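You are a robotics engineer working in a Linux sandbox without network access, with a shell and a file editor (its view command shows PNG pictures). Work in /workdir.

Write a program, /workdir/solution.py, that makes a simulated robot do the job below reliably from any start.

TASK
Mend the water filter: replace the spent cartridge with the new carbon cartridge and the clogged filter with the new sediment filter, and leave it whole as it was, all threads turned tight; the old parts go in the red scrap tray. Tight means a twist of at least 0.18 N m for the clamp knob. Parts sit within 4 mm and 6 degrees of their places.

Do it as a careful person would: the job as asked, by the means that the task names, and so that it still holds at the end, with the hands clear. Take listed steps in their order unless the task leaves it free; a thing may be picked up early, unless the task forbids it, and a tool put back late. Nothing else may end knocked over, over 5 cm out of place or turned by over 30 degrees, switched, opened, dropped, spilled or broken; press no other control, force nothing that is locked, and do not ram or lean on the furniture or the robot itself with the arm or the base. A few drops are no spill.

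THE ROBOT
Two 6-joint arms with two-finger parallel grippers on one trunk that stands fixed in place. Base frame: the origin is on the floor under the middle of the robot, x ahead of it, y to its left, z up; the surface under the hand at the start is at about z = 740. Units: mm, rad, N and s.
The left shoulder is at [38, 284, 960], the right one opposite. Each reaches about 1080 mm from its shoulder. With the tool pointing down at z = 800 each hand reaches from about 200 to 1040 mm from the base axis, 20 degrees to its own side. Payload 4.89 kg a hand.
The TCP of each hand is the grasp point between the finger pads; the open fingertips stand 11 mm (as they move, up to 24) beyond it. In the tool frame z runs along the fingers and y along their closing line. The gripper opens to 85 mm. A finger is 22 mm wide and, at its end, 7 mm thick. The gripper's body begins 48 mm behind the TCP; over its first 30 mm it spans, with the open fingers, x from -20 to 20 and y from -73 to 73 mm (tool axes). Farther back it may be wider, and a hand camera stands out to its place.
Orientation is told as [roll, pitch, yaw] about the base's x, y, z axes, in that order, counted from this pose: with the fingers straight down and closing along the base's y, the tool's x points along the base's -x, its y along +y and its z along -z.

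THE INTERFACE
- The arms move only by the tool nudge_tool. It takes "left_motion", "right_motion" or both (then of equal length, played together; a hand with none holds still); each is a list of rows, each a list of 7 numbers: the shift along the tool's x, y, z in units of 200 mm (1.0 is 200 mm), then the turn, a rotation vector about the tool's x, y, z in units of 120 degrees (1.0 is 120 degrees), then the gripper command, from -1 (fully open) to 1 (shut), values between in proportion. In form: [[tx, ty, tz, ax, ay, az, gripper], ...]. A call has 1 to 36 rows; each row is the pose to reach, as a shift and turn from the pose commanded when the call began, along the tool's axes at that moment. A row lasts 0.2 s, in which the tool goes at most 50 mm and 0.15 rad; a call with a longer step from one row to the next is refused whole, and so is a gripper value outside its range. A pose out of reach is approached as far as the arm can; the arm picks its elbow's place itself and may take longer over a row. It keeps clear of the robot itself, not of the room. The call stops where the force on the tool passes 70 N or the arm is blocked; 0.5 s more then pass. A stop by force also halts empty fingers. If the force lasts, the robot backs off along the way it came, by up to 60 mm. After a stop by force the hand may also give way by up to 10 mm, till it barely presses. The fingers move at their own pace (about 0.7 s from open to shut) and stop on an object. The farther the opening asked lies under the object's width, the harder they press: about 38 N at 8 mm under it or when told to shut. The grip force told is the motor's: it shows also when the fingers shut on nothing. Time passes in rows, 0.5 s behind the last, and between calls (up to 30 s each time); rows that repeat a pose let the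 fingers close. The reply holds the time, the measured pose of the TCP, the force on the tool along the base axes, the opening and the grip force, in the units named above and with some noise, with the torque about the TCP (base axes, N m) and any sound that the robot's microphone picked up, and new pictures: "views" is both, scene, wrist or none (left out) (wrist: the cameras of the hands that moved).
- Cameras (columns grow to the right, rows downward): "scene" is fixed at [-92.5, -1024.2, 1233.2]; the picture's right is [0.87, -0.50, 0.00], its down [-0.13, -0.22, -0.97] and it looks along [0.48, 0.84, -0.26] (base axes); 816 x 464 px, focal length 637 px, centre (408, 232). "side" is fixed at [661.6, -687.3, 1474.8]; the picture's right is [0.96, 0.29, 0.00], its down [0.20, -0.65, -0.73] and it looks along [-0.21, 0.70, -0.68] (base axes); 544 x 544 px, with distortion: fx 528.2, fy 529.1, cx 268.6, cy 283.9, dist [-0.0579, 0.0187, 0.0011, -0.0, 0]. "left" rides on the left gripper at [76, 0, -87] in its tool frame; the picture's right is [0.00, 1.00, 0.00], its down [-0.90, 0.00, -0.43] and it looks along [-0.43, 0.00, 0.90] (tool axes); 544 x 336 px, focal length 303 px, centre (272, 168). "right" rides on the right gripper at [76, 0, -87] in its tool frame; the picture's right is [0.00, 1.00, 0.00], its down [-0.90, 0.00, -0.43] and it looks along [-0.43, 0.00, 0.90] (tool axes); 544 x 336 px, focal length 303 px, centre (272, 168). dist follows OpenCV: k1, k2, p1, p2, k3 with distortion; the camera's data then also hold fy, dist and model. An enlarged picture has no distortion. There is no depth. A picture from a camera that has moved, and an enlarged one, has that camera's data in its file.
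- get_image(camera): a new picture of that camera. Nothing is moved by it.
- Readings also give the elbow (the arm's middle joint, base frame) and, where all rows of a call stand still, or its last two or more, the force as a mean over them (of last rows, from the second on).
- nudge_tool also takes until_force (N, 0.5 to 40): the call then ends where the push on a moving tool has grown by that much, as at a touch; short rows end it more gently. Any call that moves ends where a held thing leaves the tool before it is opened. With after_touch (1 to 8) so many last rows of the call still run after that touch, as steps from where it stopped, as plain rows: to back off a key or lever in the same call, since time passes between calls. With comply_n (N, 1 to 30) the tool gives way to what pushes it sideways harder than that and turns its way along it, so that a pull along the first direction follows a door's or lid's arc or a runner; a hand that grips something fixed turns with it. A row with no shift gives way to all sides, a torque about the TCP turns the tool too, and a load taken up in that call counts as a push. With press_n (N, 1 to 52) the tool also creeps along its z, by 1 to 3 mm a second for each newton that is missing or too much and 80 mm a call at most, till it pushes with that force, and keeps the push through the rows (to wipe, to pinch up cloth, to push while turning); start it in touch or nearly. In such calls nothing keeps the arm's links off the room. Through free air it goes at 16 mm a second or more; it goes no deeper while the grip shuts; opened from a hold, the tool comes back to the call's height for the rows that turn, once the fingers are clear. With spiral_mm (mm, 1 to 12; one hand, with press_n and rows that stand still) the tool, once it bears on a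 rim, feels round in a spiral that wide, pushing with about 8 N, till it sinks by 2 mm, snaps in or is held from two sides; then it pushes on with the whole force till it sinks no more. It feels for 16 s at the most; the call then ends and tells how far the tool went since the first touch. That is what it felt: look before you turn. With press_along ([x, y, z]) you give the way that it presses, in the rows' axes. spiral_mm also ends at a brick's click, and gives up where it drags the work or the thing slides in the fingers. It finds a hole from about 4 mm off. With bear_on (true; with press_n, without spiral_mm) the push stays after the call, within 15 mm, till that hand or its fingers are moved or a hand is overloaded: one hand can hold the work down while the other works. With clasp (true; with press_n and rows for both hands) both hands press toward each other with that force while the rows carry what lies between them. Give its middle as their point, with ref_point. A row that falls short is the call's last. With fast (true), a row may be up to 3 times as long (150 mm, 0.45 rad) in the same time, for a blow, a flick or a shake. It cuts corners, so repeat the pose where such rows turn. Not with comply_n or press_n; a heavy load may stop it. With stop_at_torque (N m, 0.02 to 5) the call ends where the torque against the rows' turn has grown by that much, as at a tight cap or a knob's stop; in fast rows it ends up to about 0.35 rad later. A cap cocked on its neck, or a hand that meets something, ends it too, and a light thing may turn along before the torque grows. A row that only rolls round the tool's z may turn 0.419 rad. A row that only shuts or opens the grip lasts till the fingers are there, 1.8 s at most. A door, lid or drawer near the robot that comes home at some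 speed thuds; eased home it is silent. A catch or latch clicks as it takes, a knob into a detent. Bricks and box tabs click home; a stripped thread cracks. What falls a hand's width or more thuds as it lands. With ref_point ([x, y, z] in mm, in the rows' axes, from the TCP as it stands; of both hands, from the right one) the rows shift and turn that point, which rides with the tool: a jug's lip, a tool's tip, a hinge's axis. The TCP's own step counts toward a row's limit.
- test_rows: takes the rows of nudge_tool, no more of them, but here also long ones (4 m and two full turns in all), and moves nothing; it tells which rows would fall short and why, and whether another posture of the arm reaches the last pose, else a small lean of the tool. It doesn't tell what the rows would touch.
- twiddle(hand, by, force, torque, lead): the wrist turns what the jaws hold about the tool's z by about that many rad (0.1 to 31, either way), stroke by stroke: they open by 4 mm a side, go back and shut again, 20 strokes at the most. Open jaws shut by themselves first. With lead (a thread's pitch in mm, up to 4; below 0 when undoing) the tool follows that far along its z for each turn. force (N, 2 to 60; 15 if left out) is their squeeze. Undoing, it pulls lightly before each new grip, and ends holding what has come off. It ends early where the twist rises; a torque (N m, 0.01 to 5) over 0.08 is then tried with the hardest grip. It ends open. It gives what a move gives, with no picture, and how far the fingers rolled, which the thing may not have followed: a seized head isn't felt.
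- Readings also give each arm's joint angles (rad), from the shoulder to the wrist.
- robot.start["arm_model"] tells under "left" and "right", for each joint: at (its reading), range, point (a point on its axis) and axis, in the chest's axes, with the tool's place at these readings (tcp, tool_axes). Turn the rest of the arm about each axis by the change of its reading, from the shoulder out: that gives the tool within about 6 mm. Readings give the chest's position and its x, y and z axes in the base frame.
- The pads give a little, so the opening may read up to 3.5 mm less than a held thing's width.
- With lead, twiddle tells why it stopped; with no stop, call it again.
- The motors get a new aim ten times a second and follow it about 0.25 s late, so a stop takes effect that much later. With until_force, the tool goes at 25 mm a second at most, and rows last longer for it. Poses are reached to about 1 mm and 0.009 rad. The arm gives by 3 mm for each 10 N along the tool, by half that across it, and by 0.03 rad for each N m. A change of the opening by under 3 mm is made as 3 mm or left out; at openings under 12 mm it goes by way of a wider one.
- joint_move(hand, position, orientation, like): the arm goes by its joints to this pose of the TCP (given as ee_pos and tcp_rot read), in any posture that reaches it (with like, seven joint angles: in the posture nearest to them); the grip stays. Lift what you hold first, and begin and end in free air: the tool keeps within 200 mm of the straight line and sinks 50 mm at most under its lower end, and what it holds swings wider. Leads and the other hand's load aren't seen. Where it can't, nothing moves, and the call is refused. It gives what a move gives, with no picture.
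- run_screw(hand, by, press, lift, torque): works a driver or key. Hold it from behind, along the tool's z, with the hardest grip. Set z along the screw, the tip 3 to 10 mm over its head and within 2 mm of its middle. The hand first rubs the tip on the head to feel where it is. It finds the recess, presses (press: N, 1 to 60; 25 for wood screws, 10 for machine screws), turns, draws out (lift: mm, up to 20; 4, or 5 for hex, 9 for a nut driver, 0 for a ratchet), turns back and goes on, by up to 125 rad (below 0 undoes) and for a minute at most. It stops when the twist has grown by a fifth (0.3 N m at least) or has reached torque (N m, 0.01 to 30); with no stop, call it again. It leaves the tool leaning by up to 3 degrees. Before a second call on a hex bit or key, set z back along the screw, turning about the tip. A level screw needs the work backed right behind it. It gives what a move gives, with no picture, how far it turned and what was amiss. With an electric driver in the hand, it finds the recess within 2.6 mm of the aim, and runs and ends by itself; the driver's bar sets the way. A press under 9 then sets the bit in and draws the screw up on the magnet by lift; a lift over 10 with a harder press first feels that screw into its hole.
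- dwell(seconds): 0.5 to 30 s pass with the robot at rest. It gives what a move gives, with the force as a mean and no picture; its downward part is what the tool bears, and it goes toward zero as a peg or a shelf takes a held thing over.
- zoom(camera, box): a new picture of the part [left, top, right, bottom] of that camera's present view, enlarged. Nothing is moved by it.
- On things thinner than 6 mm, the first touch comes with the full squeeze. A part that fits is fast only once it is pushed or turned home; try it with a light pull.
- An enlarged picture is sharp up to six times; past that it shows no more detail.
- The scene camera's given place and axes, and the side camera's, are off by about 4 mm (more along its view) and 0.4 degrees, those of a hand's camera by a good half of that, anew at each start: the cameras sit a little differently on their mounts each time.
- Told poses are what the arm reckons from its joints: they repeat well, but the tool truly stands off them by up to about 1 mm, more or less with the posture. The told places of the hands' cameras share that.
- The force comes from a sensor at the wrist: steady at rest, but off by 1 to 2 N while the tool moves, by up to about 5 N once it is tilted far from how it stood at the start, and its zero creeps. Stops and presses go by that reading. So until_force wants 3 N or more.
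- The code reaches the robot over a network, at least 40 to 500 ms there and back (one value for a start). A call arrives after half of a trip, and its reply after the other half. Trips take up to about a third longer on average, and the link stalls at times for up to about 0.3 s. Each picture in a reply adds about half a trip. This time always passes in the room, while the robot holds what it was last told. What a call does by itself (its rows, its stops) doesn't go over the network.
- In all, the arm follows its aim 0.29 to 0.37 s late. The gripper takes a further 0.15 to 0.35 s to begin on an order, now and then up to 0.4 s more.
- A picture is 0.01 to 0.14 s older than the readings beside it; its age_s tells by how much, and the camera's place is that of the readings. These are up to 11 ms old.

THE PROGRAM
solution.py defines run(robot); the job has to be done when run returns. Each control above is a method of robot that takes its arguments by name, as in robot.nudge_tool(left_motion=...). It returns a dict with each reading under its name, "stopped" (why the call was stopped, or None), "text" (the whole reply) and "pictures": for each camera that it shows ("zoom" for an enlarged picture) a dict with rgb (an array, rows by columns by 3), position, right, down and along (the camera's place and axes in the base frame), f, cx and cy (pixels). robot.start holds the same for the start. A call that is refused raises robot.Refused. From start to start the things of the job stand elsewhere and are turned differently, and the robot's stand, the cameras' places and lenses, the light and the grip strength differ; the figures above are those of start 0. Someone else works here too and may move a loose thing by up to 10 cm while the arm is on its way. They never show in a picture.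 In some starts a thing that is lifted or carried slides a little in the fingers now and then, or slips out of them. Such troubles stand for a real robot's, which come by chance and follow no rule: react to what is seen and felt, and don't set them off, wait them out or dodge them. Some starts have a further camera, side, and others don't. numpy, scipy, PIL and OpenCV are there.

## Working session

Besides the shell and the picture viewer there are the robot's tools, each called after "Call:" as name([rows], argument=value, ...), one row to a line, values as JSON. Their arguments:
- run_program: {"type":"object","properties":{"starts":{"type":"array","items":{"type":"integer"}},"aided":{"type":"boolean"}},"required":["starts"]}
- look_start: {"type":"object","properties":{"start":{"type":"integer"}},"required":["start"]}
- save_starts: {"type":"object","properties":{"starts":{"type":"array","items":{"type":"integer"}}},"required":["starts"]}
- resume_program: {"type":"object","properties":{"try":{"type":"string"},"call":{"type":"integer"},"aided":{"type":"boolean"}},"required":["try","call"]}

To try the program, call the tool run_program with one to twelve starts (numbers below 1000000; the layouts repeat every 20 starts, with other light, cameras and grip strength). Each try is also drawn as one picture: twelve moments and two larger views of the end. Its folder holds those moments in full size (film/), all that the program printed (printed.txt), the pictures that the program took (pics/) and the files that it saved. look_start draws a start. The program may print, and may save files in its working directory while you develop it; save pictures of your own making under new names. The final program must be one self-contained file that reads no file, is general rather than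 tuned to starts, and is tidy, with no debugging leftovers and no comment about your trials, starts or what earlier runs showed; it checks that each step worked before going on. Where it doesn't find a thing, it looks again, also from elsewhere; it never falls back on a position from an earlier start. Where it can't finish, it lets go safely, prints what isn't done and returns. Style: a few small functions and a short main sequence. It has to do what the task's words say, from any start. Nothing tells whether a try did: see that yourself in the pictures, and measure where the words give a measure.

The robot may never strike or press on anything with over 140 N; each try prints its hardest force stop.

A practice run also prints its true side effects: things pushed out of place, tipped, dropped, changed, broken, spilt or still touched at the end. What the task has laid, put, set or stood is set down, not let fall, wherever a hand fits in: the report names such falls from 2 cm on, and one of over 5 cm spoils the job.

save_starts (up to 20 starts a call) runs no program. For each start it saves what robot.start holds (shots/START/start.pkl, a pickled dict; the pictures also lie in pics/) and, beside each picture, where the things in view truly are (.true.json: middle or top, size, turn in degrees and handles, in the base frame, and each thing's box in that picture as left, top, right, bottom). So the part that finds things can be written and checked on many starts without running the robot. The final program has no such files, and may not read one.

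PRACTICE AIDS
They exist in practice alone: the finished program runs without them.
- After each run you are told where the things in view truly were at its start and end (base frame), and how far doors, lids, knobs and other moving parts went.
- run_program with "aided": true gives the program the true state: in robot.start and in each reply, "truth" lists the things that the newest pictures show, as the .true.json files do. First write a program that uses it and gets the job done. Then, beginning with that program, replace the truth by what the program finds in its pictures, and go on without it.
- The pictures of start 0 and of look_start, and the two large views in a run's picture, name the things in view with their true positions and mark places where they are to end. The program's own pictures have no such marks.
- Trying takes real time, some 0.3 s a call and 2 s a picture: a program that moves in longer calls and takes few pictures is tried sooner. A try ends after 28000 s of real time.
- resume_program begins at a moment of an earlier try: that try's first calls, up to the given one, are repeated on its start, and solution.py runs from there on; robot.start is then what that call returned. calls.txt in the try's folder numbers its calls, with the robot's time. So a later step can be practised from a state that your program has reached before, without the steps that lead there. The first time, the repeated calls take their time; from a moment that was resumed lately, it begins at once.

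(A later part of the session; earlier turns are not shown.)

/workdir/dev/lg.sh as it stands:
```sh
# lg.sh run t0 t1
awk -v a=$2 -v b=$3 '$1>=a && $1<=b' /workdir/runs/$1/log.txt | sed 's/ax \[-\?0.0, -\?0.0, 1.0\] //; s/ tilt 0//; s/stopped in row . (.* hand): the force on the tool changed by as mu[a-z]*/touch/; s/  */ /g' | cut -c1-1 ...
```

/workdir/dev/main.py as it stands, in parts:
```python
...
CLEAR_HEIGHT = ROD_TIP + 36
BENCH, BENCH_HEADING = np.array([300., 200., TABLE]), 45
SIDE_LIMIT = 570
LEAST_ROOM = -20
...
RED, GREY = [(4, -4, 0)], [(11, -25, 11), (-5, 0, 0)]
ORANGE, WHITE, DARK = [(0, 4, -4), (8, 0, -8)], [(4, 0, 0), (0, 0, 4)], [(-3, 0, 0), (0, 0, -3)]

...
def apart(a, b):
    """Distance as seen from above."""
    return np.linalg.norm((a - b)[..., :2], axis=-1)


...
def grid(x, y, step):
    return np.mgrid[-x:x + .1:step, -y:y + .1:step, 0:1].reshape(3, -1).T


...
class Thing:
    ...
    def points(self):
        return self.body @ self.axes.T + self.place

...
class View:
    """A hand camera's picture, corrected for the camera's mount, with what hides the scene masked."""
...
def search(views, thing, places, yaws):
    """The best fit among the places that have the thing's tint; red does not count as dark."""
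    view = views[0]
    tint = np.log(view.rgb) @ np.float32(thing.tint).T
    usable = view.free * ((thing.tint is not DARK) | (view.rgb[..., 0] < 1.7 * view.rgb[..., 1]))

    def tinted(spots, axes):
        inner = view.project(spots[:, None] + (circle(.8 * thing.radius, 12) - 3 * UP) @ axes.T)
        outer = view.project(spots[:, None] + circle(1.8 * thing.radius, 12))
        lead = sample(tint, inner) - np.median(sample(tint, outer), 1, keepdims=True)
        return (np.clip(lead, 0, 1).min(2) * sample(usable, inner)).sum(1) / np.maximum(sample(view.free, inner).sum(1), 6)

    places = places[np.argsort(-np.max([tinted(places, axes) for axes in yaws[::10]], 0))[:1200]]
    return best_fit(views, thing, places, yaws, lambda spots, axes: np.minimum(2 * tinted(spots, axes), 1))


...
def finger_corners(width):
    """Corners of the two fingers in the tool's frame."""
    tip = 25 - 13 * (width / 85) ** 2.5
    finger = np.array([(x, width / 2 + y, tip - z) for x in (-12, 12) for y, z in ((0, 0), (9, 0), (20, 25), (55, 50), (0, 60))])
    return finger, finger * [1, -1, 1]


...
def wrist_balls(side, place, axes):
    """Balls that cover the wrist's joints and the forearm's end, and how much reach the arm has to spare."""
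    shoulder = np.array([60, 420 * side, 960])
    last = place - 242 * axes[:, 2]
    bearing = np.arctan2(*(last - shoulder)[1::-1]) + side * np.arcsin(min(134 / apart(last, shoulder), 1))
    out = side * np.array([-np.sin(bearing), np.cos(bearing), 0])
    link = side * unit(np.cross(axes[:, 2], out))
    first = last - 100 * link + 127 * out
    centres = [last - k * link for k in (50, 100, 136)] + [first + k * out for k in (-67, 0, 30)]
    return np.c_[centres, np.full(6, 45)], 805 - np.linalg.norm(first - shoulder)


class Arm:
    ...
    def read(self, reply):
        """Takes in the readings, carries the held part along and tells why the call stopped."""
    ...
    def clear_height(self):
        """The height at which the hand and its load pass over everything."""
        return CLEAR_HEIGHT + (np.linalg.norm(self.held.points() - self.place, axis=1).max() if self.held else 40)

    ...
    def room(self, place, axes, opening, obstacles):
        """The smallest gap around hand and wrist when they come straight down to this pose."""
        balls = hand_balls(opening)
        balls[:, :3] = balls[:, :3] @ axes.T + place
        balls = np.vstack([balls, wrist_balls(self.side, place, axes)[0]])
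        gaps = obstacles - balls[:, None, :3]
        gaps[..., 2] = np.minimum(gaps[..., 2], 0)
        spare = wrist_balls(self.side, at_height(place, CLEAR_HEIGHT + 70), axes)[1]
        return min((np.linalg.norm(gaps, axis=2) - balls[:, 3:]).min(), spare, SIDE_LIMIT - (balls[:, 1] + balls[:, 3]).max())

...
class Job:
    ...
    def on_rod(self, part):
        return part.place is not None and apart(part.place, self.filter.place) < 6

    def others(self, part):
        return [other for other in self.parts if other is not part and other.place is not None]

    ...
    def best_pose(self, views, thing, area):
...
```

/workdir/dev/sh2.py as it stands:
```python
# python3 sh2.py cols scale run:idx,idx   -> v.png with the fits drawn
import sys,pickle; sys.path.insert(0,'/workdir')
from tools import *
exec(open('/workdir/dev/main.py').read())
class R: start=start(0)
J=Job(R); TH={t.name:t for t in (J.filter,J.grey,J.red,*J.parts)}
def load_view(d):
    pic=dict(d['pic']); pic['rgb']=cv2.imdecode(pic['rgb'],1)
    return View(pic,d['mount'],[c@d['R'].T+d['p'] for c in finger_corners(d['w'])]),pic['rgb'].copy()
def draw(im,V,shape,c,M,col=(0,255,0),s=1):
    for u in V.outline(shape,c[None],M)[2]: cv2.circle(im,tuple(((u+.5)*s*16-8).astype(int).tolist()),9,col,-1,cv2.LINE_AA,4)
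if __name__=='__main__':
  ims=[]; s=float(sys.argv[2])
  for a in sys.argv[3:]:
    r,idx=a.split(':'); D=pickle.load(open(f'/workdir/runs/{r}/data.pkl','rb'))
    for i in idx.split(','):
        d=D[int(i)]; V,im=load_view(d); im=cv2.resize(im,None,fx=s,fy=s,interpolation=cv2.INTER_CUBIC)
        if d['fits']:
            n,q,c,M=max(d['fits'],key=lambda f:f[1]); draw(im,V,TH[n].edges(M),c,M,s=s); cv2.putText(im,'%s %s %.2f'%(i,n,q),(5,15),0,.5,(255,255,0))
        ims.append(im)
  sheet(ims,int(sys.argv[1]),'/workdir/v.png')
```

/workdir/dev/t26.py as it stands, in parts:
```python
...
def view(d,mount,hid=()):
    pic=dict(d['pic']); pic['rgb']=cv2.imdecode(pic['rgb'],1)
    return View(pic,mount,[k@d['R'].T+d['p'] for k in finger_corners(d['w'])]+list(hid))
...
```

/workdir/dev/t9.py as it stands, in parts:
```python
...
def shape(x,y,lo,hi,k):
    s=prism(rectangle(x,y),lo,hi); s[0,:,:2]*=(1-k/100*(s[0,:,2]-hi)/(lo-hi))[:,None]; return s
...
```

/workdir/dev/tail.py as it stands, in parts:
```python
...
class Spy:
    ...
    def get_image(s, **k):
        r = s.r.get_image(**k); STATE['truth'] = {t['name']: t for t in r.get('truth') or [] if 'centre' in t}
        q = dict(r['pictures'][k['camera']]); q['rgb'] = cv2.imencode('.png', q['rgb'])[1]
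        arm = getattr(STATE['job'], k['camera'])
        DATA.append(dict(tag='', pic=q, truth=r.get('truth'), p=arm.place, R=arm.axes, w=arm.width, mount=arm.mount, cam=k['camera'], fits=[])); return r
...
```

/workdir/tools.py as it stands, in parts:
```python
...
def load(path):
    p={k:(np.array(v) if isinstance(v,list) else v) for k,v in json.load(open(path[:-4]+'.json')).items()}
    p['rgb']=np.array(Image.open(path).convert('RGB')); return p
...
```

Call:
run_program(starts=[13,11,4,6,9,16,2,10], aided=true)

```text
start 13: the program ran to its end; ended at 1061 s after 450 calls; force stops 0; side effects: none; picture: runs/034_start13/film.png
truly, at the start (base frame, mm): water filter middle [693.0, 19.0, 827.0], turned -62.0 degrees; carbon cartridge middle [563.0, 207.0, 781.0], turned -91.0 degrees; sediment filter middle [565.0, 297.0, 765.0], turned -91.0 degrees; clear housing middle [678.0, 48.0, 834.0], turned -62.0 degrees; clamp knob middle [678.0, 48.0, 909.0], turned -62.0 degrees; spent cartridge middle [678.0, 48.0, 807.0], turned -62.0 degrees; clogged filter middle [678.0, 48.0, 866.0], turned -62.0 degrees; filter scrap top [653.0, -263.0, 744.0], turned -100.0 degrees; grey tray middle [644.0, 250.0, 747.0], turned -91.0 degrees
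truly, at the end (base frame, mm): water filter middle [693.0, 19.0, 827.0], turned -62.0 degrees; carbon cartridge middle [677.0, 48.0, 807.0], turned -100.0 degrees; sediment filter middle [677.0, 48.0, 866.0], turned -62.0 degrees; clear housing middle [679.0, 48.0, 834.0], turned -61.0 degrees; clamp knob middle [678.0, 48.0, 909.0], turned -93.0 degrees; spent cartridge middle [659.0, -226.0, 781.0], turned -15.0 degrees; clogged filter middle [646.0, -298.0, 765.0], turned -17.0 degrees; filter scrap top [653.0, -263.0, 744.0], turned -100.0 degrees
 484.6 TROUBLE TEST DROP carbon cartridge
 585.8 MADE ROOM ['housing', 'sediment filter']
The filter is mended.

start 11: the program ran to its end; ended at 1063 s after 465 calls; force stops 0; side effects: none; picture: runs/034_start11/film.png
truly, at the start (base frame, mm): water filter middle [591.0, -25.0, 827.0], turned -66.0 degrees; carbon cartridge middle [520.0, 185.0, 781.0], turned -90.0 degrees; sediment filter middle [520.0, 275.0, 765.0], turned -90.0 degrees; clear housing middle [578.0, 5.0, 834.0], turned -66.0 degrees; clamp knob middle [578.0, 5.0, 909.0], turned -66.0 degrees; spent cartridge middle [578.0, 5.0, 807.0], turned -66.0 degrees; clogged filter middle [578.0, 5.0, 866.0], turned -66.0 degrees; filter scrap top [632.0, -308.0, 744.0], turned -115.0 degrees; grey tray middle [600.0, 229.0, 747.0], turned -90.0 degrees; red scrap tray middle [632.0, -308.0, 755.0], turned -115.0 degrees; leaflet middle [878.0, -49.0, 873.0], turned -88.0 degrees
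truly, at the end (base frame, mm): water filter middle [591.0, -25.0, 827.0], turned -66.0 degrees; carbon cartridge middle [578.0, 4.0, 807.0], turned -156.0 degrees; sediment filter middle [576.0, 6.0, 866.0], turned 104.0 degrees; clear housing middle [577.0, 6.0, 834.0], turned -57.0 degrees; clamp knob middle [578.0, 5.0, 909.0], turned -95.0 degrees; spent cartridge middle [648.0, -275.0, 781.0], turned -37.0 degrees; clogged filter middle [616.0, -342.0, 765.0], turned -37.0 degrees; filter scrap top [632.0, -308.0, 744.0], turned -115.0 degrees
 497.4 TROUBLE TEST DROP carbon cartridge
 590.8 TROUBLE TEST DROP sediment filter
 718.6 TROUBLE the sediment filter is not where it was
The filter is mended.

start 4: the program ran to its end; ended at 928 s after 350 calls; force stops 0; side effects: none; picture: runs/034_start4/film.png
truly, at the start (base frame, mm): water filter middle [561.0, -35.0, 827.0], turned -60.0 degrees; carbon cartridge middle [527.0, 196.0, 781.0], turned -85.0 degrees; sediment filter middle [519.0, 286.0, 765.0], turned -85.0 degrees; clear housing middle [545.0, -6.0, 834.0], turned -60.0 degrees; clamp knob middle [545.0, -6.0, 909.0], turned -60.0 degrees; spent cartridge middle [545.0, -6.0, 807.0], turned -60.0 degrees; clogged filter middle [545.0, -6.0, 866.0], turned -60.0 degrees; filter scrap top [561.0, -291.0, 744.0], turned -80.0 degrees; red scrap tray middle [561.0, -291.0, 755.0], turned -80.0 degrees; grey tray middle [603.0, 248.0, 747.0], turned -85.0 degrees
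truly, at the end (base frame, mm): water filter middle [561.0, -34.0, 827.0], turned -61.0 degrees; carbon cartridge middle [546.0, -6.0, 807.0], turned -140.0 degrees; sediment filter middle [547.0, -7.0, 866.0], turned -87.0 degrees; clear housing middle [545.0, -6.0, 834.0], turned -55.0 degrees; clamp knob middle [545.0, -6.0, 909.0], turned -93.0 degrees; spent cartridge middle [554.0, -255.0, 781.0], turned -129.0 degrees; clogged filter middle [568.0, -327.0, 765.0], turned 3.0 degrees; filter scrap top [561.0, -291.0, 744.0], turned -80.0 degrees; red scrap tray middle [561.0, -291.0, 755.0], turned -80.0 degrees
 519.9 TROUBLE TEST DROP carbon cartridge
The filter is mended.

start 6: the program ran to its end; ended at 1251 s after 498 calls; force stops 0; side effects: none; picture: runs/034_start6/film.png
truly, at the start (base frame, mm): water filter middle [704.0, -26.0, 827.0], turned -119.0 degrees; carbon cartridge middle [560.0, 204.0, 781.0], turned -78.0 degrees; sediment filter middle [541.0, 292.0, 765.0], turned -78.0 degrees; clear housing middle [720.0, 3.0, 834.0], turned -119.0 degrees; clamp knob middle [720.0, 3.0, 909.0], turned -119.0 degrees; spent cartridge middle [720.0, 3.0, 807.0], turned -119.0 degrees; clogged filter middle [720.0, 3.0, 866.0], turned -119.0 degrees; filter scrap top [687.0, -269.0, 744.0], turned -55.0 degrees; grey tray middle [629.0, 265.0, 747.0], turned -78.0 degrees; red scrap tray middle [687.0, -269.0, 755.0], turned -55.0 degrees
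truly, at the end (base frame, mm): water filter middle [704.0, -25.0, 827.0], turned -119.0 degrees; carbon cartridge middle [719.0, 3.0, 807.0], turned -71.0 degrees; sediment filter middle [719.0, 4.0, 866.0], turned -138.0 degrees; clear housing middle [719.0, 3.0, 834.0], turned -118.0 degrees; clamp knob middle [720.0, 3.0, 909.0], turned -154.0 degrees; spent cartridge middle [666.0, -241.0, 781.0], turned -128.0 degrees; clogged filter middle [708.0, -301.0, 765.0], turned -179.0 degrees; filter scrap top [687.0, -269.0, 744.0], turned -55.0 degrees
 535.3    stop left stopped in row 2 (left hand): the held thing left the tool; the comman [559.6, 204.2, 882.5] [0.0, -0.8, -0.5]
 535.3 TROUBLE the carbon cartridge slipped out of the fingers
 647.0 TROUBLE TEST DROP sediment filter
 796.8 TROUBLE the sediment filter is not where it was
 832.7 TROUBLE something is in the way of the fingers at the sediment filter
 869.3 TROUBLE something is in the way of the fingers at the sediment filter
The filter is mended.

start 9: the program ran to its end; ended at 925 s after 429 calls; force stops 0; side effects: none; picture: runs/034_start9/film.png
truly, at the start (base frame, mm): water filter middle [502.0, -16.0, 827.0], turned -100.0 degrees; carbon cartridge middle [493.0, 207.0, 781.0], turned -79.0 degrees; sediment filter middle [477.0, 295.0, 765.0], turned -79.0 degrees; clear housing middle [508.0, 16.0, 834.0], turned -100.0 degrees; clamp knob middle [508.0, 16.0, 909.0], turned -100.0 degrees; spent cartridge middle [508.0, 16.0, 807.0], turned -100.0 degrees; clogged filter middle [508.0, 16.0, 866.0], turned -100.0 degrees; filter scrap top [553.0, -251.0, 744.0], turned -101.0 degrees; red scrap tray middle [553.0, -251.0, 755.0], turned -101.0 degrees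; grey tray middle [564.0, 266.0, 747.0], turned -79.0 degrees; leaflet middle [807.0, -94.0, 873.0], turned -95.0 degrees
truly, at the end (base frame, mm): water filter middle [502.0, -16.0, 827.0], turned -100.0 degrees; carbon cartridge middle [508.0, 16.0, 807.0], turned -89.0 degrees; sediment filter middle [359.0, 447.0, 761.0], turned 158.0 degrees; clear housing middle [562.0, 296.0, 808.0], turned -87.0 degrees; clamp knob middle [640.0, 281.0, 755.0], turned -72.0 degrees; spent cartridge middle [557.0, -217.0, 781.0], turned -34.0 degrees; clogged filter middle [543.0, -288.0, 765.0], turned -87.0 degrees; filter scrap top [553.0, -251.0, 744.0], turned -101.0 degrees
 508.7 TROUBLE TEST DROP carbon cartridge
 574.8 MADE ROOM ['housing']
 766.0 TROUBLE TEST DROP sediment filter
 793.0    stop left stopped in row 3 (left hand): the arm was blocked; the commanded pose  [361.0, 448.1, 966.7] [0.1, -0.6, 0.1]
 793.0 TROUBLE the left arm did not get to its place
 821.1    stop left stopped in row 3 (left hand): the arm was blocked (forearm on somethin [360.6, 438.5, 972.1] [0.1, -0.6, 0.1]
 821.1 TROUBLE the left arm did not get to its place
 848.9    stop left stopped in row 3 (left hand): the arm was blocked; the commanded pose  [359.5, 447.6, 967.3] [0.1, -0.1, 0.7]
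 848.9 TROUBLE the left arm did not get to its place
 876.6    stop left stopped in row 3 (left hand): the arm was blocked; the commanded pose  [359.8, 447.2, 966.6] [0.2, -0.4, 0.8]
 876.6 TROUBLE the left arm did not get to its place
 904.8    stop left stopped in row 3 (left hand): the arm was blocked; the commanded pose  [359.9, 436.6, 963.6] [0.0, -0.3, 0.2]
 904.8 TROUBLE the left arm did not get to its place
Not done, because the left arm did not get to its place: fit new parts, close filter

start 16: the program ran to its end; ended at 1016 s after 462 calls; force stops 0; side effects: none; picture: runs/034_start16/film.png
truly, at the start (base frame, mm): water filter middle [587.0, 26.0, 827.0], turned -119.0 degrees; carbon cartridge middle [544.0, 253.0, 781.0], turned -101.0 degrees; sediment filter middle [561.0, 342.0, 765.0], turned -101.0 degrees; clear housing middle [602.0, 55.0, 834.0], turned -119.0 degrees; clamp knob middle [602.0, 55.0, 909.0], turned -119.0 degrees; spent cartridge middle [602.0, 55.0, 807.0], turned -119.0 degrees; clogged filter middle [602.0, 55.0, 866.0], turned -119.0 degrees; filter scrap top [602.0, -243.0, 744.0], turned -117.0 degrees; grey tray middle [631.0, 283.0, 747.0], turned -101.0 degrees; red scrap tray middle [602.0, -243.0, 755.0], turned -117.0 degrees
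truly, at the end (base frame, mm): water filter middle [586.0, 27.0, 827.0], turned -120.0 degrees; carbon cartridge middle [603.0, 56.0, 807.0], turned 43.0 degrees; sediment filter middle [602.0, 56.0, 866.0], turned -166.0 degrees; clear housing middle [602.0, 54.0, 834.0], turned -118.0 degrees; clamp knob middle [602.0, 55.0, 909.0], turned -176.0 degrees; spent cartridge middle [620.0, -212.0, 781.0], turned -52.0 degrees; clogged filter middle [588.0, -276.0, 765.0], turned -108.0 degrees; filter scrap top [602.0, -243.0, 744.0], turned -117.0 degrees
 479.2 TROUBLE TEST DROP carbon cartridge
 655.7 TROUBLE TEST DROP sediment filter
The filter is mended.

start 2: the program ran to its end; ended at 872 s after 368 calls; force stops 0; side effects: none; picture: runs/034_start2/film.png
truly, at the start (base frame, mm): water filter middle [445.0, 45.0, 827.0], turned -93.0 degrees; carbon cartridge middle [547.0, 251.0, 781.0], turned -93.0 degrees; sediment filter middle [552.0, 340.0, 765.0], turned -93.0 degrees; clear housing middle [447.0, 77.0, 834.0], turned -93.0 degrees; clamp knob middle [447.0, 77.0, 909.0], turned -93.0 degrees; spent cartridge middle [447.0, 77.0, 807.0], turned -93.0 degrees; clogged filter middle [447.0, 77.0, 866.0], turned -93.0 degrees; filter scrap top [488.0, -256.0, 744.0], turned -111.0 degrees; red scrap tray middle [488.0, -256.0, 755.0], turned -111.0 degrees; grey tray middle [629.0, 291.0, 747.0], turned -93.0 degrees
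truly, at the end (base frame, mm): water filter middle [445.0, 45.0, 827.0], turned -93.0 degrees; carbon cartridge middle [448.0, 76.0, 807.0], turned -151.0 degrees; sediment filter middle [448.0, 76.0, 866.0], turned -115.0 degrees; clear housing middle [447.0, 78.0, 834.0], turned -85.0 degrees; clamp knob middle [447.0, 77.0, 909.0], turned -97.0 degrees; spent cartridge middle [499.0, -220.0, 781.0], turned -43.0 degrees; clogged filter middle [473.0, -288.0, 765.0], turned -27.0 degrees; filter scrap top [488.0, -256.0, 744.0], turned -111.0 degrees; red scrap tray middle [488.0, -256.0, 755.0], turned -111.0 degrees
 467.3 TROUBLE TEST DROP carbon cartridge
The filter is mended.

start 10: the program ran to its end; ended at 1291 s after 619 calls; force stops 0; side effects: none; picture: runs/034_start10/film.png
truly, at the start (base frame, mm): water filter middle [695.0, -44.0, 827.0], turned -128.0 degrees; carbon cartridge middle [586.0, 172.0, 781.0], turned -101.0 degrees; sediment filter middle [602.0, 260.0, 765.0], turned -101.0 degrees; clear housing middle [715.0, -18.0, 834.0], turned -128.0 degrees; clamp knob middle [715.0, -18.0, 909.0], turned -128.0 degrees; spent cartridge middle [715.0, -18.0, 807.0], turned -128.0 degrees; clogged filter middle [715.0, -18.0, 866.0], turned -128.0 degrees; filter scrap top [627.0, -281.0, 744.0], turned -90.0 degrees; grey tray middle [673.0, 201.0, 747.0], turned -101.0 degrees; red scrap tray middle [627.0, -281.0, 755.0], turned -90.0 degrees
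truly, at the end (base frame, mm): water filter middle [683.0, -61.0, 827.0], turned -127.0 degrees; carbon cartridge middle [703.0, -35.0, 807.0], turned -165.0 degrees; sediment filter middle [701.0, -34.0, 866.0], turned 1.0 degrees; clear housing middle [701.0, -34.0, 834.0], turned -124.0 degrees; clamp knob middle [702.0, -35.0, 909.0], turned -147.0 degrees; spent cartridge middle [643.0, -273.0, 781.0], turned -162.0 degrees; clogged filter middle [624.0, -318.0, 765.0], turned -71.0 degrees; filter scrap top [627.0, -281.0, 744.0], turned -90.0 degrees
 469.4 TROUBLE the spent cartridge is not in its place
 577.6 TROUBLE the spent cartridge was not found
 646.7 TROUBLE the grip on the spent cartridge failed
 687.9 TROUBLE the grip on the spent cartridge failed
 744.5 TROUBLE TEST DROP carbon cartridge
 842.6 TROUBLE TEST DROP sediment filter
The filter is mended.
```

```bash
cd /workdir && sh dev/lg.sh 034_start10 395 730 | grep -v "q 0.0\|q -0\|q 0.1" | cut -c1-135 | head -70; grep -n "blocked" runs/034_start9/calls.txt | head -3 | cut -c1-400;  sh dev/lg.sh 034_start9 766 795 | tail -5
```

```text
 397.5 #37 red tray q 0.68 [627.38, -280.38, 770.0] yaw 89 err [0.4, 0.6, 0.0]
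 397.5 pose [626.37, -316.81, 774.64] heading 66.0 room 22.55
 401.8 #38 clogged filter q 0.59 [626.6, -318.01, 880.59] yaw 48 err [1.5, 1.1, -0.4] tilt 1
 401.8 #38 slide clogged filter top over tcp 11.49 z 880.59 err [1.7, 2.3, -0.4] tilt 1
 408.4 stop right touch [626.3, -316.4, 774.6] [-0.2, -0.4, 1.7]
 415.8 #39 clogged filter q 0.58 [625.92, -318.77, 786.29] ax [0.0, -0.01, 1.0] yaw 50 err [1.9, -0.5, 0.3]
 415.8 BROUGHT clogged filter [625.92, -318.77, 786.29]
 415.8 pose [714.46, -19.22, 821.0] heading -30.0 room 22.12
 422.4 #40 spent cartridge q 0.6 [717.23, -18.96, 845.0] yaw 1 err [2.2, -1.0, 0.5]
 422.4 pose [717.23, -18.96, 821.0] heading -34.96 room 25.16
 429.9 took spent cartridge [717.1, -18.8, 820.6] w 45.5 F [0.0, 2.6, 1.0]
 442.5 #41 red tray q 0.65 [627.06, -279.29, 770.0] yaw 89 err [0.1, 1.7, 0.0]
 442.5 pose [627.56, -243.43, 794.66] heading 66.0 room 19.44
 446.9 #42 slide spent cartridge top over tcp 24.4 z 913.3 err [-1.7, -11.6, 38.8] tilt 24
 450.6 stop right touch [628.2, -243.4, 848.6] [-0.4, 1.2, -0.6]
 450.6 #43 slide spent cartridge top over tcp 31.51 z 880.11 err [-2.7, -13.2, 44.6] tilt 29
 450.6 pose [627.65, -243.09, 787.54] heading -66.0 room 20.55
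 458.0 #44 spent cartridge q 0.23 [627.16, -243.29, 912.74] yaw -30 err [-5.9, 10.8, 44.2] tilt 28
 458.0 #44 slide spent cartridge top over tcp 30.14 z 912.74 err [-5.8, 11.0, 44.2] tilt 28
 461.8 stop right touch [628.4, -242.8, 839.1] [1.4, 1.5, 1.1]
 461.8 #45 slide spent cartridge top over tcp 30.14 z 869.24 err [-5.6, 11.0, 43.7] tilt 28
 469.4 TROUBLE the spent cartridge is not in its place
 483.9 #49 water filter q 0.83 [703.78, -34.89, 782.0] yaw -129 err [1.2, 0.2, 0.0]
 490.0 #51 water filter q 0.82 [702.96, -34.83, 782.0] yaw -127 err [0.4, 0.2, 0.0]
 490.0 found water filter [702.96, -34.83, 782.0] [0.0, 0.0, 1.0] err [0.4, 0.2, 0.0]
 495.4 #52 spent cartridge q 0.34 [674.14, -69.41, 845.0] yaw 2 err [31.1, 203.6, 26.5]
 495.4 #52 spent cartridge q 0.44 [646.96, -130.6, 763.0] ax [0.04, 1.0, 0.0] yaw 88 err [2.6, 104.9, -18.0]
 500.9 #54 spent cartridge q 0.24 [640.8, -106.25, 793.0] ax [0.61, 0.79, 0.0] yaw 52 err [-25.0, 137.0, 12.0]
 504.1 #55 spent cartridge q 0.21 [656.21, -66.51, 845.0] yaw 1 err [13.2, 206.5, 26.5]
 504.1 #55 spent cartridge q 0.66 [656.73, -253.41, 767.0] ax [0.29, 0.96, 0.0] yaw 73 err [3.0, -16.3, -14.0]
 504.1 #55 spent cartridge q 0.26 [702.7, -35.66, 845.0] yaw 2 err [59.7, 237.3, 26.5]
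 508.9 #57 spent cartridge q 0.47 [631.34, -274.17, 767.0] ax [1.0, 0.0, 0.0] yaw 0 err [-49.2, -1.3, -14.0]
 512.1 #58 spent cartridge q 0.43 [681.09, -58.3, 845.0] yaw 3 err [38.1, 214.7, 26.5]
 512.1 #58 spent cartridge q 0.52 [615.34, -64.69, 793.0] ax [0.82, -0.57, 0.0] yaw -34 err [-58.6, 229.5, 12.0]
 521.6 #61 spent cartridge q 0.24 [615.91, -285.03, 819.0] yaw 1 err [-27.1, -12.0, 0.5]
 521.6 #61 spent cartridge q 0.58 [661.99, -288.85, 767.0] ax [-0.0, 1.0, 0.0] yaw 90 err [19.0, -53.4, -14.0]
 527.2 #63 spent cartridge q 0.28 [640.25, -262.23, 767.0] ax [-0.05, 1.0, 0.0] yaw 93 err [-0.9, -26.7, -14.0]
 530.3 #64 spent cartridge q 0.39 [626.44, -287.29, 767.0] ax [0.0, 1.0, 0.0] yaw 90 err [-16.7, -51.8, -14.0]
 535.6 #66 spent cartridge q 0.27 [626.33, -284.74, 767.0] ax [1.0, -0.04, 0.0] yaw -2 err [-54.1, -10.3, -14.0]
 540.0 #67 spent cartridge q 0.33 [659.63, -27.88, 845.0] yaw 4 err [16.6, 245.1, 26.5]
 540.0 #67 spent cartridge q 0.43 [685.4, -52.51, 793.0] ax [0.57, 0.82, 0.0] yaw 55 err [21.0, 189.7, 12.0]
 545.2 #69 spent cartridge q 0.26 [713.25, -53.7, 793.0] ax [0.79, -0.61, 0.0] yaw -38 err [40.6, 242.2, 12.0]
 548.5 #70 spent cartridge q 0.36 [680.65, -28.43, 845.0] yaw 3 err [37.7, 244.6, 26.5]
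 548.5 #70 spent cartridge q 0.44 [658.61, -122.58, 763.0] ax [0.6, 0.8, 0.0] yaw 53 err [-7.0, 120.5, -18.0]
 553.1 #72 spent cartridge q 0.2 [642.82, -110.2, 763.0] ax [0.63, 0.77, 0.0] yaw 51 err [-23.9, 133.8, -18.0]
 557.3 #73 spent cartridge q 0.28 [255.37, -255.71, 815.0] yaw 1 err [-387.6, 17.3, -3.5]
 557.3 #73 spent cartridge q 0.58 [267.55, -358.99, 763.0] ax [0.95, 0.3, 0.0] yaw 18 err [-411.2, -97.3, -18.0]
 557.3 #73 spent cartridge q 0.29 [699.61, -35.45, 853.0] yaw 1 err [56.6, 237.6, 34.5]
 561.7 #75 spent cartridge q 0.28 [242.74, -361.37, 763.0] ax [0.91, 0.4, 0.0] yaw 24 err [-434.5, -103.5, -18.0]
 564.7 #76 spent cartridge q 0.47 [184.11, -355.68, 815.0] yaw -1 err [-458.9, -82.7, -3.5]
 564.7 #76 spent cartridge q 0.48 [256.22, -425.62, 763.0] ax [0.97, 0.24, 0.0] yaw 14 err [-423.2, -161.5, -18.0]
 568.7 #78 spent cartridge q 0.29 [258.43, -412.69, 763.0] ax [0.85, 0.53, 0.0] yaw 32 err [-416.3, -159.7, -18.0]
 573.1 #79 spent cartridge q 0.29 [195.0, -18.94, 815.0] yaw -1 err [-448.0, 254.1, -3.5]
 573.1 #79 spent cartridge q 0.42 [258.65, -97.62, 763.0] ax [0.75, -0.66, 0.0] yaw -41 err [-412.6, 200.1, -18.0]
 573.1 #79 spent cartridge q 0.21 [703.01, -34.84, 845.0] yaw 1 err [60.0, 238.2, 26.5]
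 577.6 #81 spent cartridge q 0.3 [280.6, -71.08, 763.0] ax [1.0, -0.03, 0.0] yaw -2 err [-399.9, 203.1, -18.0]
 577.6 TROUBLE the spent cartridge was not found
 591.9 #83 water filter q 0.82 [703.1, -34.61, 782.0] yaw -127 err [0.5, 0.4, 0.0]
 594.7 #84 spent cartridge q 0.32 [672.81, -68.04, 845.0] yaw 0 err [29.8, 205.0, 26.5]
 594.7 #84 spent cartridge q 0.45 [616.5, -63.02, 793.0] ax [0.8, -0.6, 0.0] yaw -37 err [-56.5, 232.5, 12.0]
 604.0 #87 spent cartridge q 0.32 [659.07, -57.72, 845.0] yaw 0 err [16.1, 215.3, 26.5]
 604.0 #87 spent cartridge q 0.62 [656.43, -253.13, 767.0] ax [0.28, 0.96, 0.0] yaw 74 err [2.9, -16.1, -14.0]
 609.0 #89 spent cartridge q 0.47 [631.45, -270.5, 767.0] ax [1.0, -0.02, 0.0] yaw -1 err [-49.0, 3.3, -14.0]
 612.3 #90 spent cartridge q 0.42 [681.01, -58.55, 845.0] yaw 1 err [38.0, 214.4, 26.5]
 612.3 #90 spent cartridge q 0.5 [616.54, -64.04, 793.0] ax [0.79, -0.61, 0.0] yaw -38 err [-56.2, 231.8, 12.0]
 621.6 #93 spent cartridge q 0.22 [615.62, -287.55, 819.0] yaw 1 err [-27.4, -14.5, 0.5]
 621.6 #93 spent cartridge q 0.55 [639.8, -287.51, 767.0] ax [-0.01, 1.0, 0.0] yaw 90 err [-3.0, -52.0, -14.0]
 627.0 #95 spent cartridge q 0.31 [628.37, -298.35, 767.0] ax [0.99, 0.11, 0.0] yaw 6 err [-51.9, -29.4, -14.0]
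 630.1 #96 spent cartridge q 0.46 [626.57, -287.49, 767.0] ax [0.03, 1.0, 0.0] yaw 88 err [-17.7, -52.0, -14.0]
 635.6 #98 spent cartridge q 0.34 [626.52, -284.76, 767.0] ax [1.0, -0.03, 0.0] yaw -2 err [-54.0, -10.5, -14.0]
 788.0 #79 sediment filter q 0.07 [507.74, 16.02, 887.0] yaw -1 err [148.7, -431.0, 105.0] tilt 180
 788.0 found sediment filter [359.0, 447.38, 782.0] [0.0, 0.0, 1.0] err [0.0, 0.4, 0.0] tilt 180
 788.0 pose [359.0, 447.38, 770.0] heading -16.74 room -3.3
 793.0 stop left stopped in row 3 (left hand): the arm was blocked; the commanded pose [361.0, 448.1, 966.7] [0.1, -0.6, 0.1]
 793.0 TROUBLE the left arm did not get to its place
```

```bash
cd /workdir/dev && python3 sh2.py 3 .95 034_start10:40,41,42,45,46,57,63,66,61; sed -n 1,400p ../runs/034_start10/calls.txt | awk '$0 ~ /4(29|3[0-9]|4[0-7])\.[0-9]/' | cut -c1-170 | head -20
```

```text
153 429.9 s nudge_tool
154 432.2 s nudge_tool
155 434.6 s nudge_tool
156 436.9 s nudge_tool
157 439.3 s nudge_tool
158 440.3 s nudge_tool
159 442.5 s nudge_tool
160 442.6 s get_image
161 445.6 s nudge_tool
162 446.9 s nudge_tool
163 447.1 s get_image
```

View /workdir/v.png

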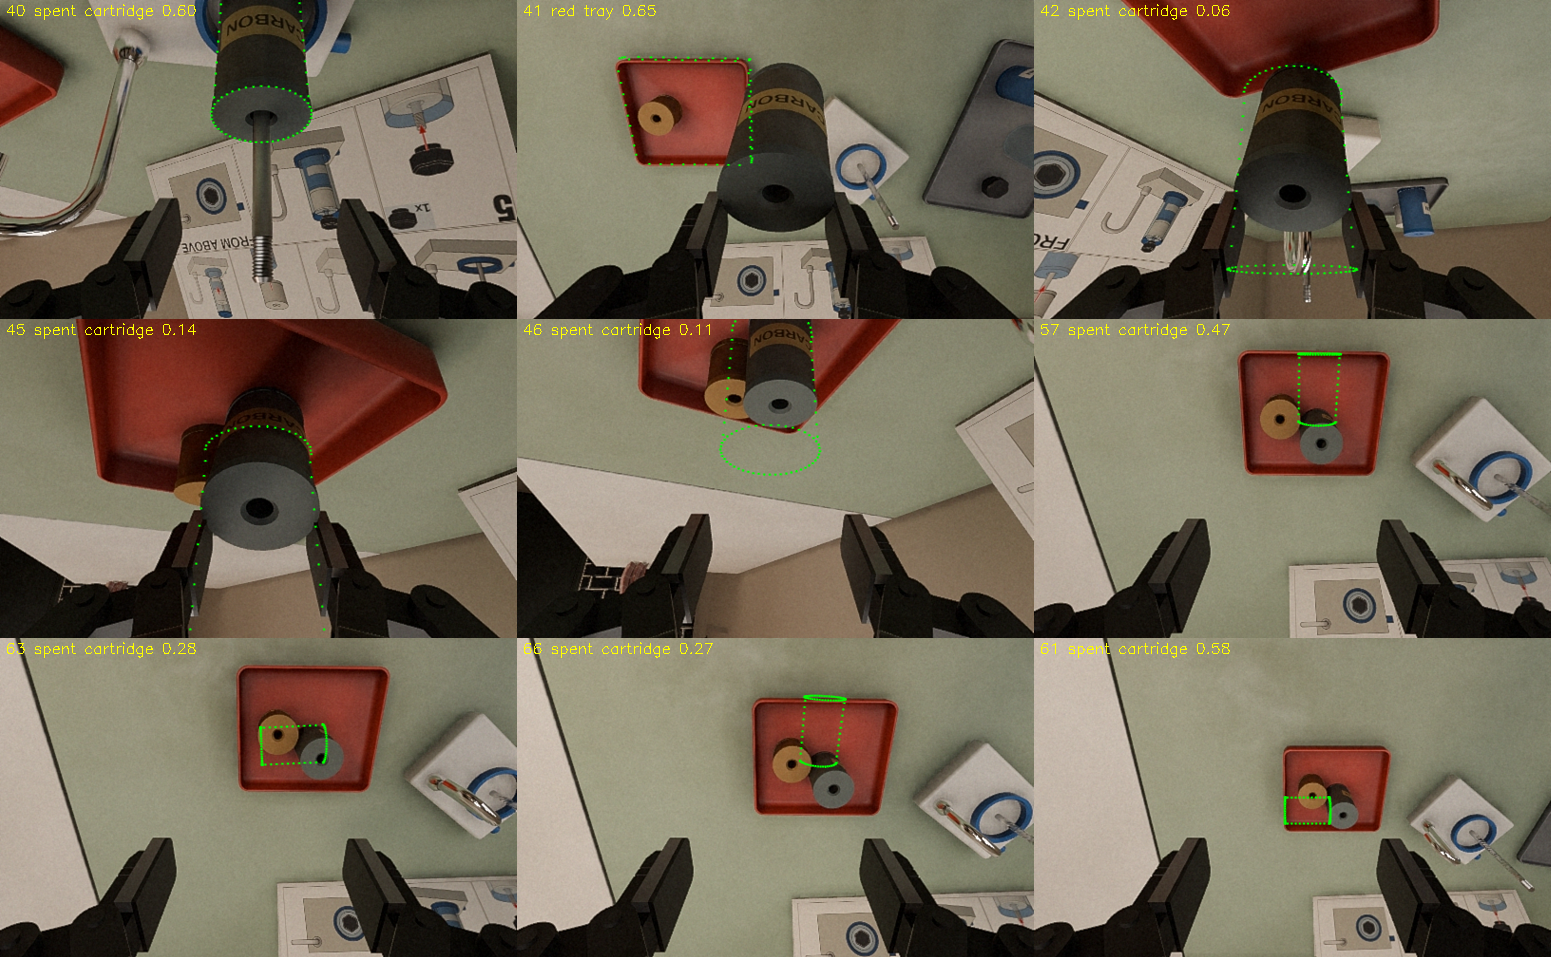

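```bash
cd /workdir && grep -n "" runs/034_start9/calls.txt | tail -3; ls runs/034_start9 runs/034_start9/film; grep "blocked" runs/034_start9/log.txt | head -2; ls runs/031_start8/film | head -20; grep -B3 "blocked" runs/031_start8/log.txt | head -8 | cut -c1-200
```

```text
427:427 922.1 s nudge_tool
428:428 923.2 s nudge_tool
429:429 924.8 s nudge_tool
runs/034_start9:
calls.txt
data.pkl
film
film.png
log.txt
pics
printed.txt
solution.py

runs/034_start9/film:
00_0s.png
01_27s.png
02_46s.png
03_69s.png
04_94s.png
05_248s.png
06_350s.png
07_434s.png
08_537s.png
09_664s.png
10_777s.png
11_925s.png
 793.0    stop left stopped in row 3 (left hand): the arm was blocked; the commanded pose  [361.0, 448.1, 966.7] [0.1, -0.6, 0.1]
 821.1    stop left stopped in row 3 (left hand): the arm was blocked (forearm on somethin [360.6, 438.5, 972.1] [0.1, -0.6, 0.1]
00_0s.png
01_25s.png
02_54s.png
03_72s.png
04_93s.png
05_241s.png
06_344s.png
07_429s.png
08_502s.png
09_587s.png
10_724s.png
11_824s.png
 697.0   #83 housing q 0.0 [456.56, 32.2, 898.0] ax [0.0, 0.0, 1.0] yaw 0 err [226.6, -372.8, 66.0] tilt 90
 697.0 found housing [288.04, 378.31, 769.0] [0.9, -0.44, 0.0] err [0.6, 1.5, 1.0] tilt 90
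 697.0   pose [230.59, 406.53, 769.0] heading -26.16 room 84.62
 700.9    stop left stopped in row 4 (left hand): the arm was blocked (arm near the robot' [246.1, 378.1, 1009.3] [0.7, -0.8, 0.1]
```

```bash
cd /workdir && awk '$2>785 && $2<824' runs/034_start9/calls.txt | tr '\n' ';'; cp solution.py /tmp/sol_x5.py; cat > solution.py <<'E'
import numpy as np
def run(robot):
    s=robot.start
    print(s['text'][:900])
    robot.get_image(camera='scene'); robot.get_image(camera='left')
E
```

```text
344 786.4 s nudge_tool;345 786.7 s get_image;346 788.0 s nudge_tool;347 788.2 s get_image;348 791.6 s nudge_tool;349 793.0 s nudge_tool;350 794.8 s nudge_tool;351 796.2 s nudge_tool;352 798.1 s nudge_tool;353 800.0 s nudge_tool;354 801.1 s nudge_tool;355 803.9 s nudge_tool;356 804.2 s get_image;357 806.7 s nudge_tool;358 807.0 s get_image;359 810.8 s nudge_tool;360 811.0 s get_image;361 813.9 s nudge_tool;362 814.2 s get_image;363 815.5 s nudge_tool;364 815.8 s get_image;365 819.0 s nudge_tool;366 821.1 s nudge_tool;367 823.0 s nudge_tool;
```

Call:
resume_program(try="runs/034_start9", call=366, aided=true)

```text
start 9: the program ran to its end; ended at 822 s after 2 calls; force stops 0; side effects: none; picture: runs/035_start9/film.png
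truly, at the start (base frame, mm): water filter middle [502.0, -16.0, 827.0], turned -100.0 degrees; carbon cartridge middle [493.0, 207.0, 781.0], turned -79.0 degrees; sediment filter middle [477.0, 295.0, 765.0], turned -79.0 degrees; clear housing middle [508.0, 16.0, 834.0], turned -100.0 degrees; clamp knob middle [508.0, 16.0, 909.0], turned -100.0 degrees; spent cartridge middle [508.0, 16.0, 807.0], turned -100.0 degrees; clogged filter middle [508.0, 16.0, 866.0], turned -100.0 degrees; filter scrap top [553.0, -251.0, 744.0], turned -101.0 degrees; red scrap tray middle [553.0, -251.0, 755.0], turned -101.0 degrees; grey tray middle [564.0, 266.0, 747.0], turned -79.0 degrees; leaflet middle [807.0, -94.0, 873.0], turned -95.0 degrees
truly, at the end (base frame, mm): water filter middle [502.0, -16.0, 827.0], turned -100.0 degrees; carbon cartridge middle [508.0, 16.0, 807.0], turned -89.0 degrees; sediment filter middle [359.0, 447.0, 761.0], turned 158.0 degrees; clear housing middle [562.0, 296.0, 808.0], turned -87.0 degrees; clamp knob middle [640.0, 281.0, 755.0], turned -72.0 degrees; spent cartridge middle [557.0, -217.0, 781.0], turned -34.0 degrees; clogged filter middle [543.0, -288.0, 765.0], turned -87.0 degrees; filter scrap top [553.0, -251.0, 744.0], turned -101.0 degrees; grey tray middle [564.0, 266.0, 747.0], turned -79.0 degrees
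clock: 821.1
left_ee_pos: [360.4, 438.6, 972.1]
left_tcp_rot: [0.003, 0.002, -0.266]
left_force: [0.1, -0.6, 0.1]
left_moment: [0.07, 0.03, -0.03]
left_width: 68.5
left_grip_force: 0.1
left_joint angles: [-0.518, -0.499, 0.0, 2.379, 1.88, 1.574, -0.784]
left_elbow: [-112.9, 312.8, 1333.1]
right_ee_pos: [380.2, -348.7, 1150.4]
right_tcp_rot: [-0.004, 0.002, 0.0]
right_force: [0.0, -0.4, 0.0]
right_moment: [0.05, 0.0, 0.0]
right_width: 59.5
right_grip_force: 0.1
right_joint angles: [-0.199, -0.459, 0.0, 1.897, 1.436, 1.574, -0.199]
right_elbow: [-122.8, -375.9, 1340.9]
left joints allow a turn about the tool's z of: [2.269, -3.84]
the left forearm leant on something, up to 48 N
chest position: [-0.1, -0.0, 959.9]
chest axes: [[1.0, 0.0, 0.0], [0.0, 1.0, 0.0], [0.0, 0.0, 1.0]]
stops so far: 2
stopped in row 3 (left hand): the arm was blocked (forearm on something outside); the commanded pos
```

```bash
cd /workdir && cp /tmp/sol_x5.py solution.py; ls runs/035_start9/pics | tail -4; python3 - <<'E'
import cv2,glob,numpy as np
f=sorted(glob.glob('/workdir/runs/035_start9/pics/*.png'))
ims=[cv2.imread(x) for x in f[-2:]]
h=max(i.shape[0] for i in ims)
cv2.imwrite('/workdir/v.png',np.hstack([np.pad(i,((0,h-i.shape[0]),(0,0),(0,0))) for i in ims]))
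E
```

```text
406_scene.json
406_scene.png
407_left.json
407_left.png
```

View /workdir/v.png

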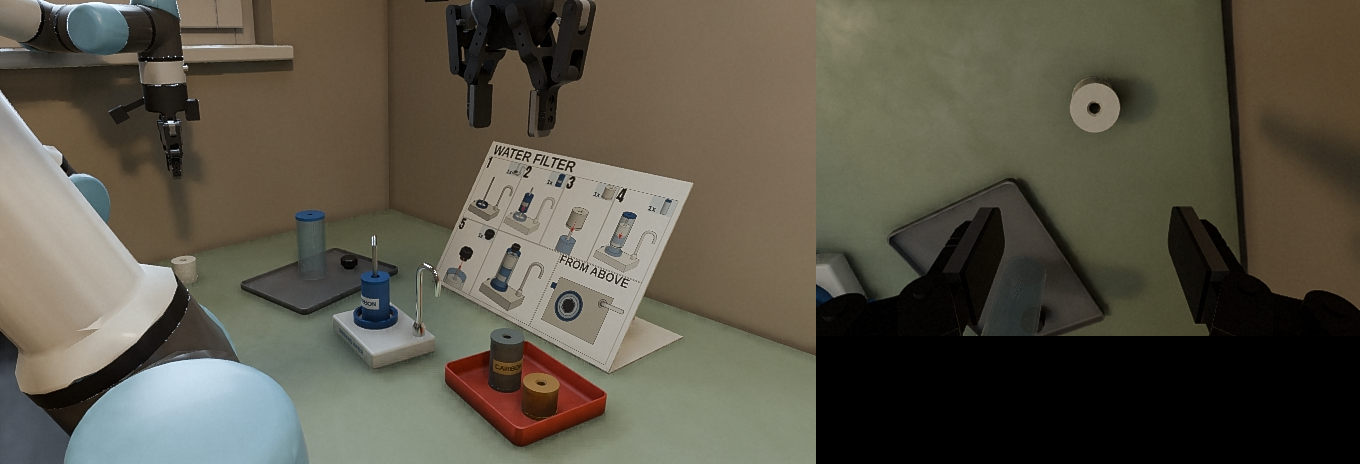

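```bash
cd /workdir && python3 - <<'E'
s=open('dev/main.py').read()
def rep(a,b):
    global s
    assert s.count(a)==1,a
    s=s.replace(a,b)
rep('[(-3, 0, 0), (0, 0, -3)]','[(-3, 0, 0)]')
rep('''have the thing's tint; red does not count as dark."""''','''have the thing's tint; strong colours do not count as dark."""''')
rep('(view.rgb[..., 0] < 1.7 * view.rgb[..., 1])','(view.rgb.max(2) < 1.7 * view.rgb.min(2))')
rep('''        """The height at which the hand and its load pass over everything."""
        return CLEAR_HEIGHT + (np.linalg.norm(self.held.points() - self.place, axis=1).max() if self.held else 40)''',
'''        """The height at which the hand passes over everything, even with a load that has slid to the fingertips."""
        return CLEAR_HEIGHT + 25 + (np.linalg.norm(self.held.points() - self.place, axis=1).max() if self.held else 15)''')
rep('SIDE_LIMIT = 570','SIDE_LIMIT = 550')
rep('''    return np.c_[centres, np.full(6, 45)], 805 - np.linalg.norm(first - shoulder)''',
'''    return np.c_[centres, np.full(6, 45)], min(805 - np.linalg.norm(first - shoulder), apart(last, shoulder) - 215)''')
rep('''        return min((np.linalg.norm(gaps, axis=2) - balls[:, 3:]).min(), spare, SIDE_LIMIT - (balls[:, 1] + balls[:, 3]).max())''',
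'''        if (balls[:, 1] + balls[:, 3]).max() > SIDE_LIMIT:
            return -np.inf
        return min((np.linalg.norm(gaps, axis=2) - balls[:, 3:]).min(), spare)''')
open('dev/main.py','w').write(s)
E
cd dev; cat > t45.py <<'E'
import sys,glob; sys.argv=['x']
exec(open('sh2.py').read().split("if __name__")[0])
from multiprocessing import Pool
jobs=[]
for f in sorted(glob.glob('/workdir/runs/0[123]*/data.pkl')):
    r=f.split('/')[3]
    if int(r[:3])<17: continue
    D=pickle.load(open(f,'rb')); cnt={}
    for i,d in enumerate(D):
        for name in ('clamp knob','spent cartridge'):
            f=[f for f in d['fits'] if f[0]==name]
            t=[t for t in d['truth'] or [] if t['name']==name]
            if len(f)==3 and 'known' in d and t and cnt.get(name,0)<(12 if r=='034_start10' else 3):
                cnt[name]=cnt.get(name,0)+1
                jobs.append((r,i,name,[D[k] for k in range(i-D[i]['n']+1,i+1)],max(f,key=lambda f:f[1])))
def work(j):
    r,i,name,ds,old=j; d=ds[-1]; th=TH[name]
    for n,(p,M) in d['known'].items(): TH[n].place,TH[n].axes=p,M
    ignore=[p for p in J.others(th) if not J.on_rod(p)]
    Vs=[]
    for x in ds:
        pic=dict(x['pic']); pic['rgb']=cv2.imdecode(pic['rgb'],1)
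        Vs.append(View(pic,x['mount'],[c@x['R'].T+x['p'] for c in finger_corners(x['w'])]+[p.points() for p in ignore]))
    area=old[2]+grid(30,30,2) if len(ds)==2 else d['p']+[54,0,0]+grid(180,180,4)
    q,c,M=J.best_pose(Vs,th,area)
    t=[t for t in d['truth'] or [] if t['name']==name]
    e=lambda c,M: round(float(np.linalg.norm(c-th.height/2*M[:,2]-t[0]['centre'])))
    return f'{r} {i} {name[:5]} n{len(ds)} t{t[0]["tilt"]:.0f} old {old[1]:.2f} {e(old[2],old[3])} new {q:.2f} {e(c,M)} {"up" if M[2,2]>.5 else "ly"}'
with Pool(6) as p: print('\n'.join(p.map(work,jobs)))
E
python3 t45.py | sed 's/_start/s/' | paste - -
```

```text
021s12 40 spent n1 t90 old 0.52 840 new 0.49 841 ly	021s12 42 spent n2 t90 old 0.14 835 new 0.15 835 ly
021s12 43 spent n1 t90 old 0.53 826 new 0.52 826 ly	021s12 95 clamp n1 t0 old 0.82 1 new 0.81 2 up
021s12 97 clamp n2 t0 old 0.86 2 new 0.86 2 up	021s12 101 clamp n1 t180 old 0.66 1 new 0.66 2 up
021s14 28 clamp n1 t0 old 0.90 2 new 0.90 2 up	021s14 30 clamp n2 t0 old 0.90 2 new 0.90 2 up
021s14 34 clamp n1 t180 old 0.90 1 new 0.90 2 up	021s19 66 clamp n1 t90 old 0.37 322 new 0.37 164 up
021s19 68 clamp n2 t90 old 0.27 319 new 0.26 319 up	021s19 69 clamp n1 t90 old 0.55 2 new 0.57 2 ly
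021s9 28 clamp n1 t90 old 0.85 1 new 0.80 1 ly	021s9 30 clamp n2 t90 old 0.76 2 new 0.76 2 ly
021s9 33 clamp n1 t90 old 0.75 1 new 0.75 1 ly	022s26 61 clamp n1 t0 old 0.68 1 new 0.69 1 up
022s26 63 clamp n2 t0 old 0.74 1 new 0.74 1 up	030s111 66 clamp n1 t0 old 0.83 1 new 0.84 1 up
030s111 68 clamp n2 t0 old 0.77 1 new 0.77 1 up	031s11 74 clamp n1 t0 old 0.73 2 new 0.70 1 up
031s11 76 clamp n2 t0 old 0.82 1 new 0.81 1 up	031s2 73 clamp n1 t0 old 0.81 1 new 0.81 1 up
031s2 75 clamp n2 t0 old 0.83 1 new 0.83 2 up	031s7 73 clamp n1 t0 old 0.88 1 new 0.88 1 up
031s7 75 clamp n2 t0 old 0.89 1 new 0.89 1 up	034s10 52 spent n1 t0 old 0.44 106 new 0.80 1 up
034s10 54 spent n2 t0 old 0.24 140 new 0.26 159 ly	034s10 55 spent n1 t0 old 0.66 22 new 0.85 1 up
034s10 57 spent n2 t0 old 0.47 51 new 0.82 1 up	034s10 58 spent n1 t0 old 0.52 237 new 0.79 1 up
034s10 60 spent n2 t0 old 0.17 192 new 0.18 192 ly	034s10 61 spent n1 t0 old 0.58 58 new 0.83 1 up
034s10 63 spent n2 t0 old 0.28 30 new 0.80 1 up	034s10 64 spent n1 t0 old 0.39 56 new 0.81 1 up
034s10 66 spent n2 t0 old 0.27 57 new 0.84 1 up	034s10 67 spent n1 t0 old 0.43 191 new 0.40 198 ly
034s10 69 spent n2 t0 old 0.26 246 new 0.24 204 ly	
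```

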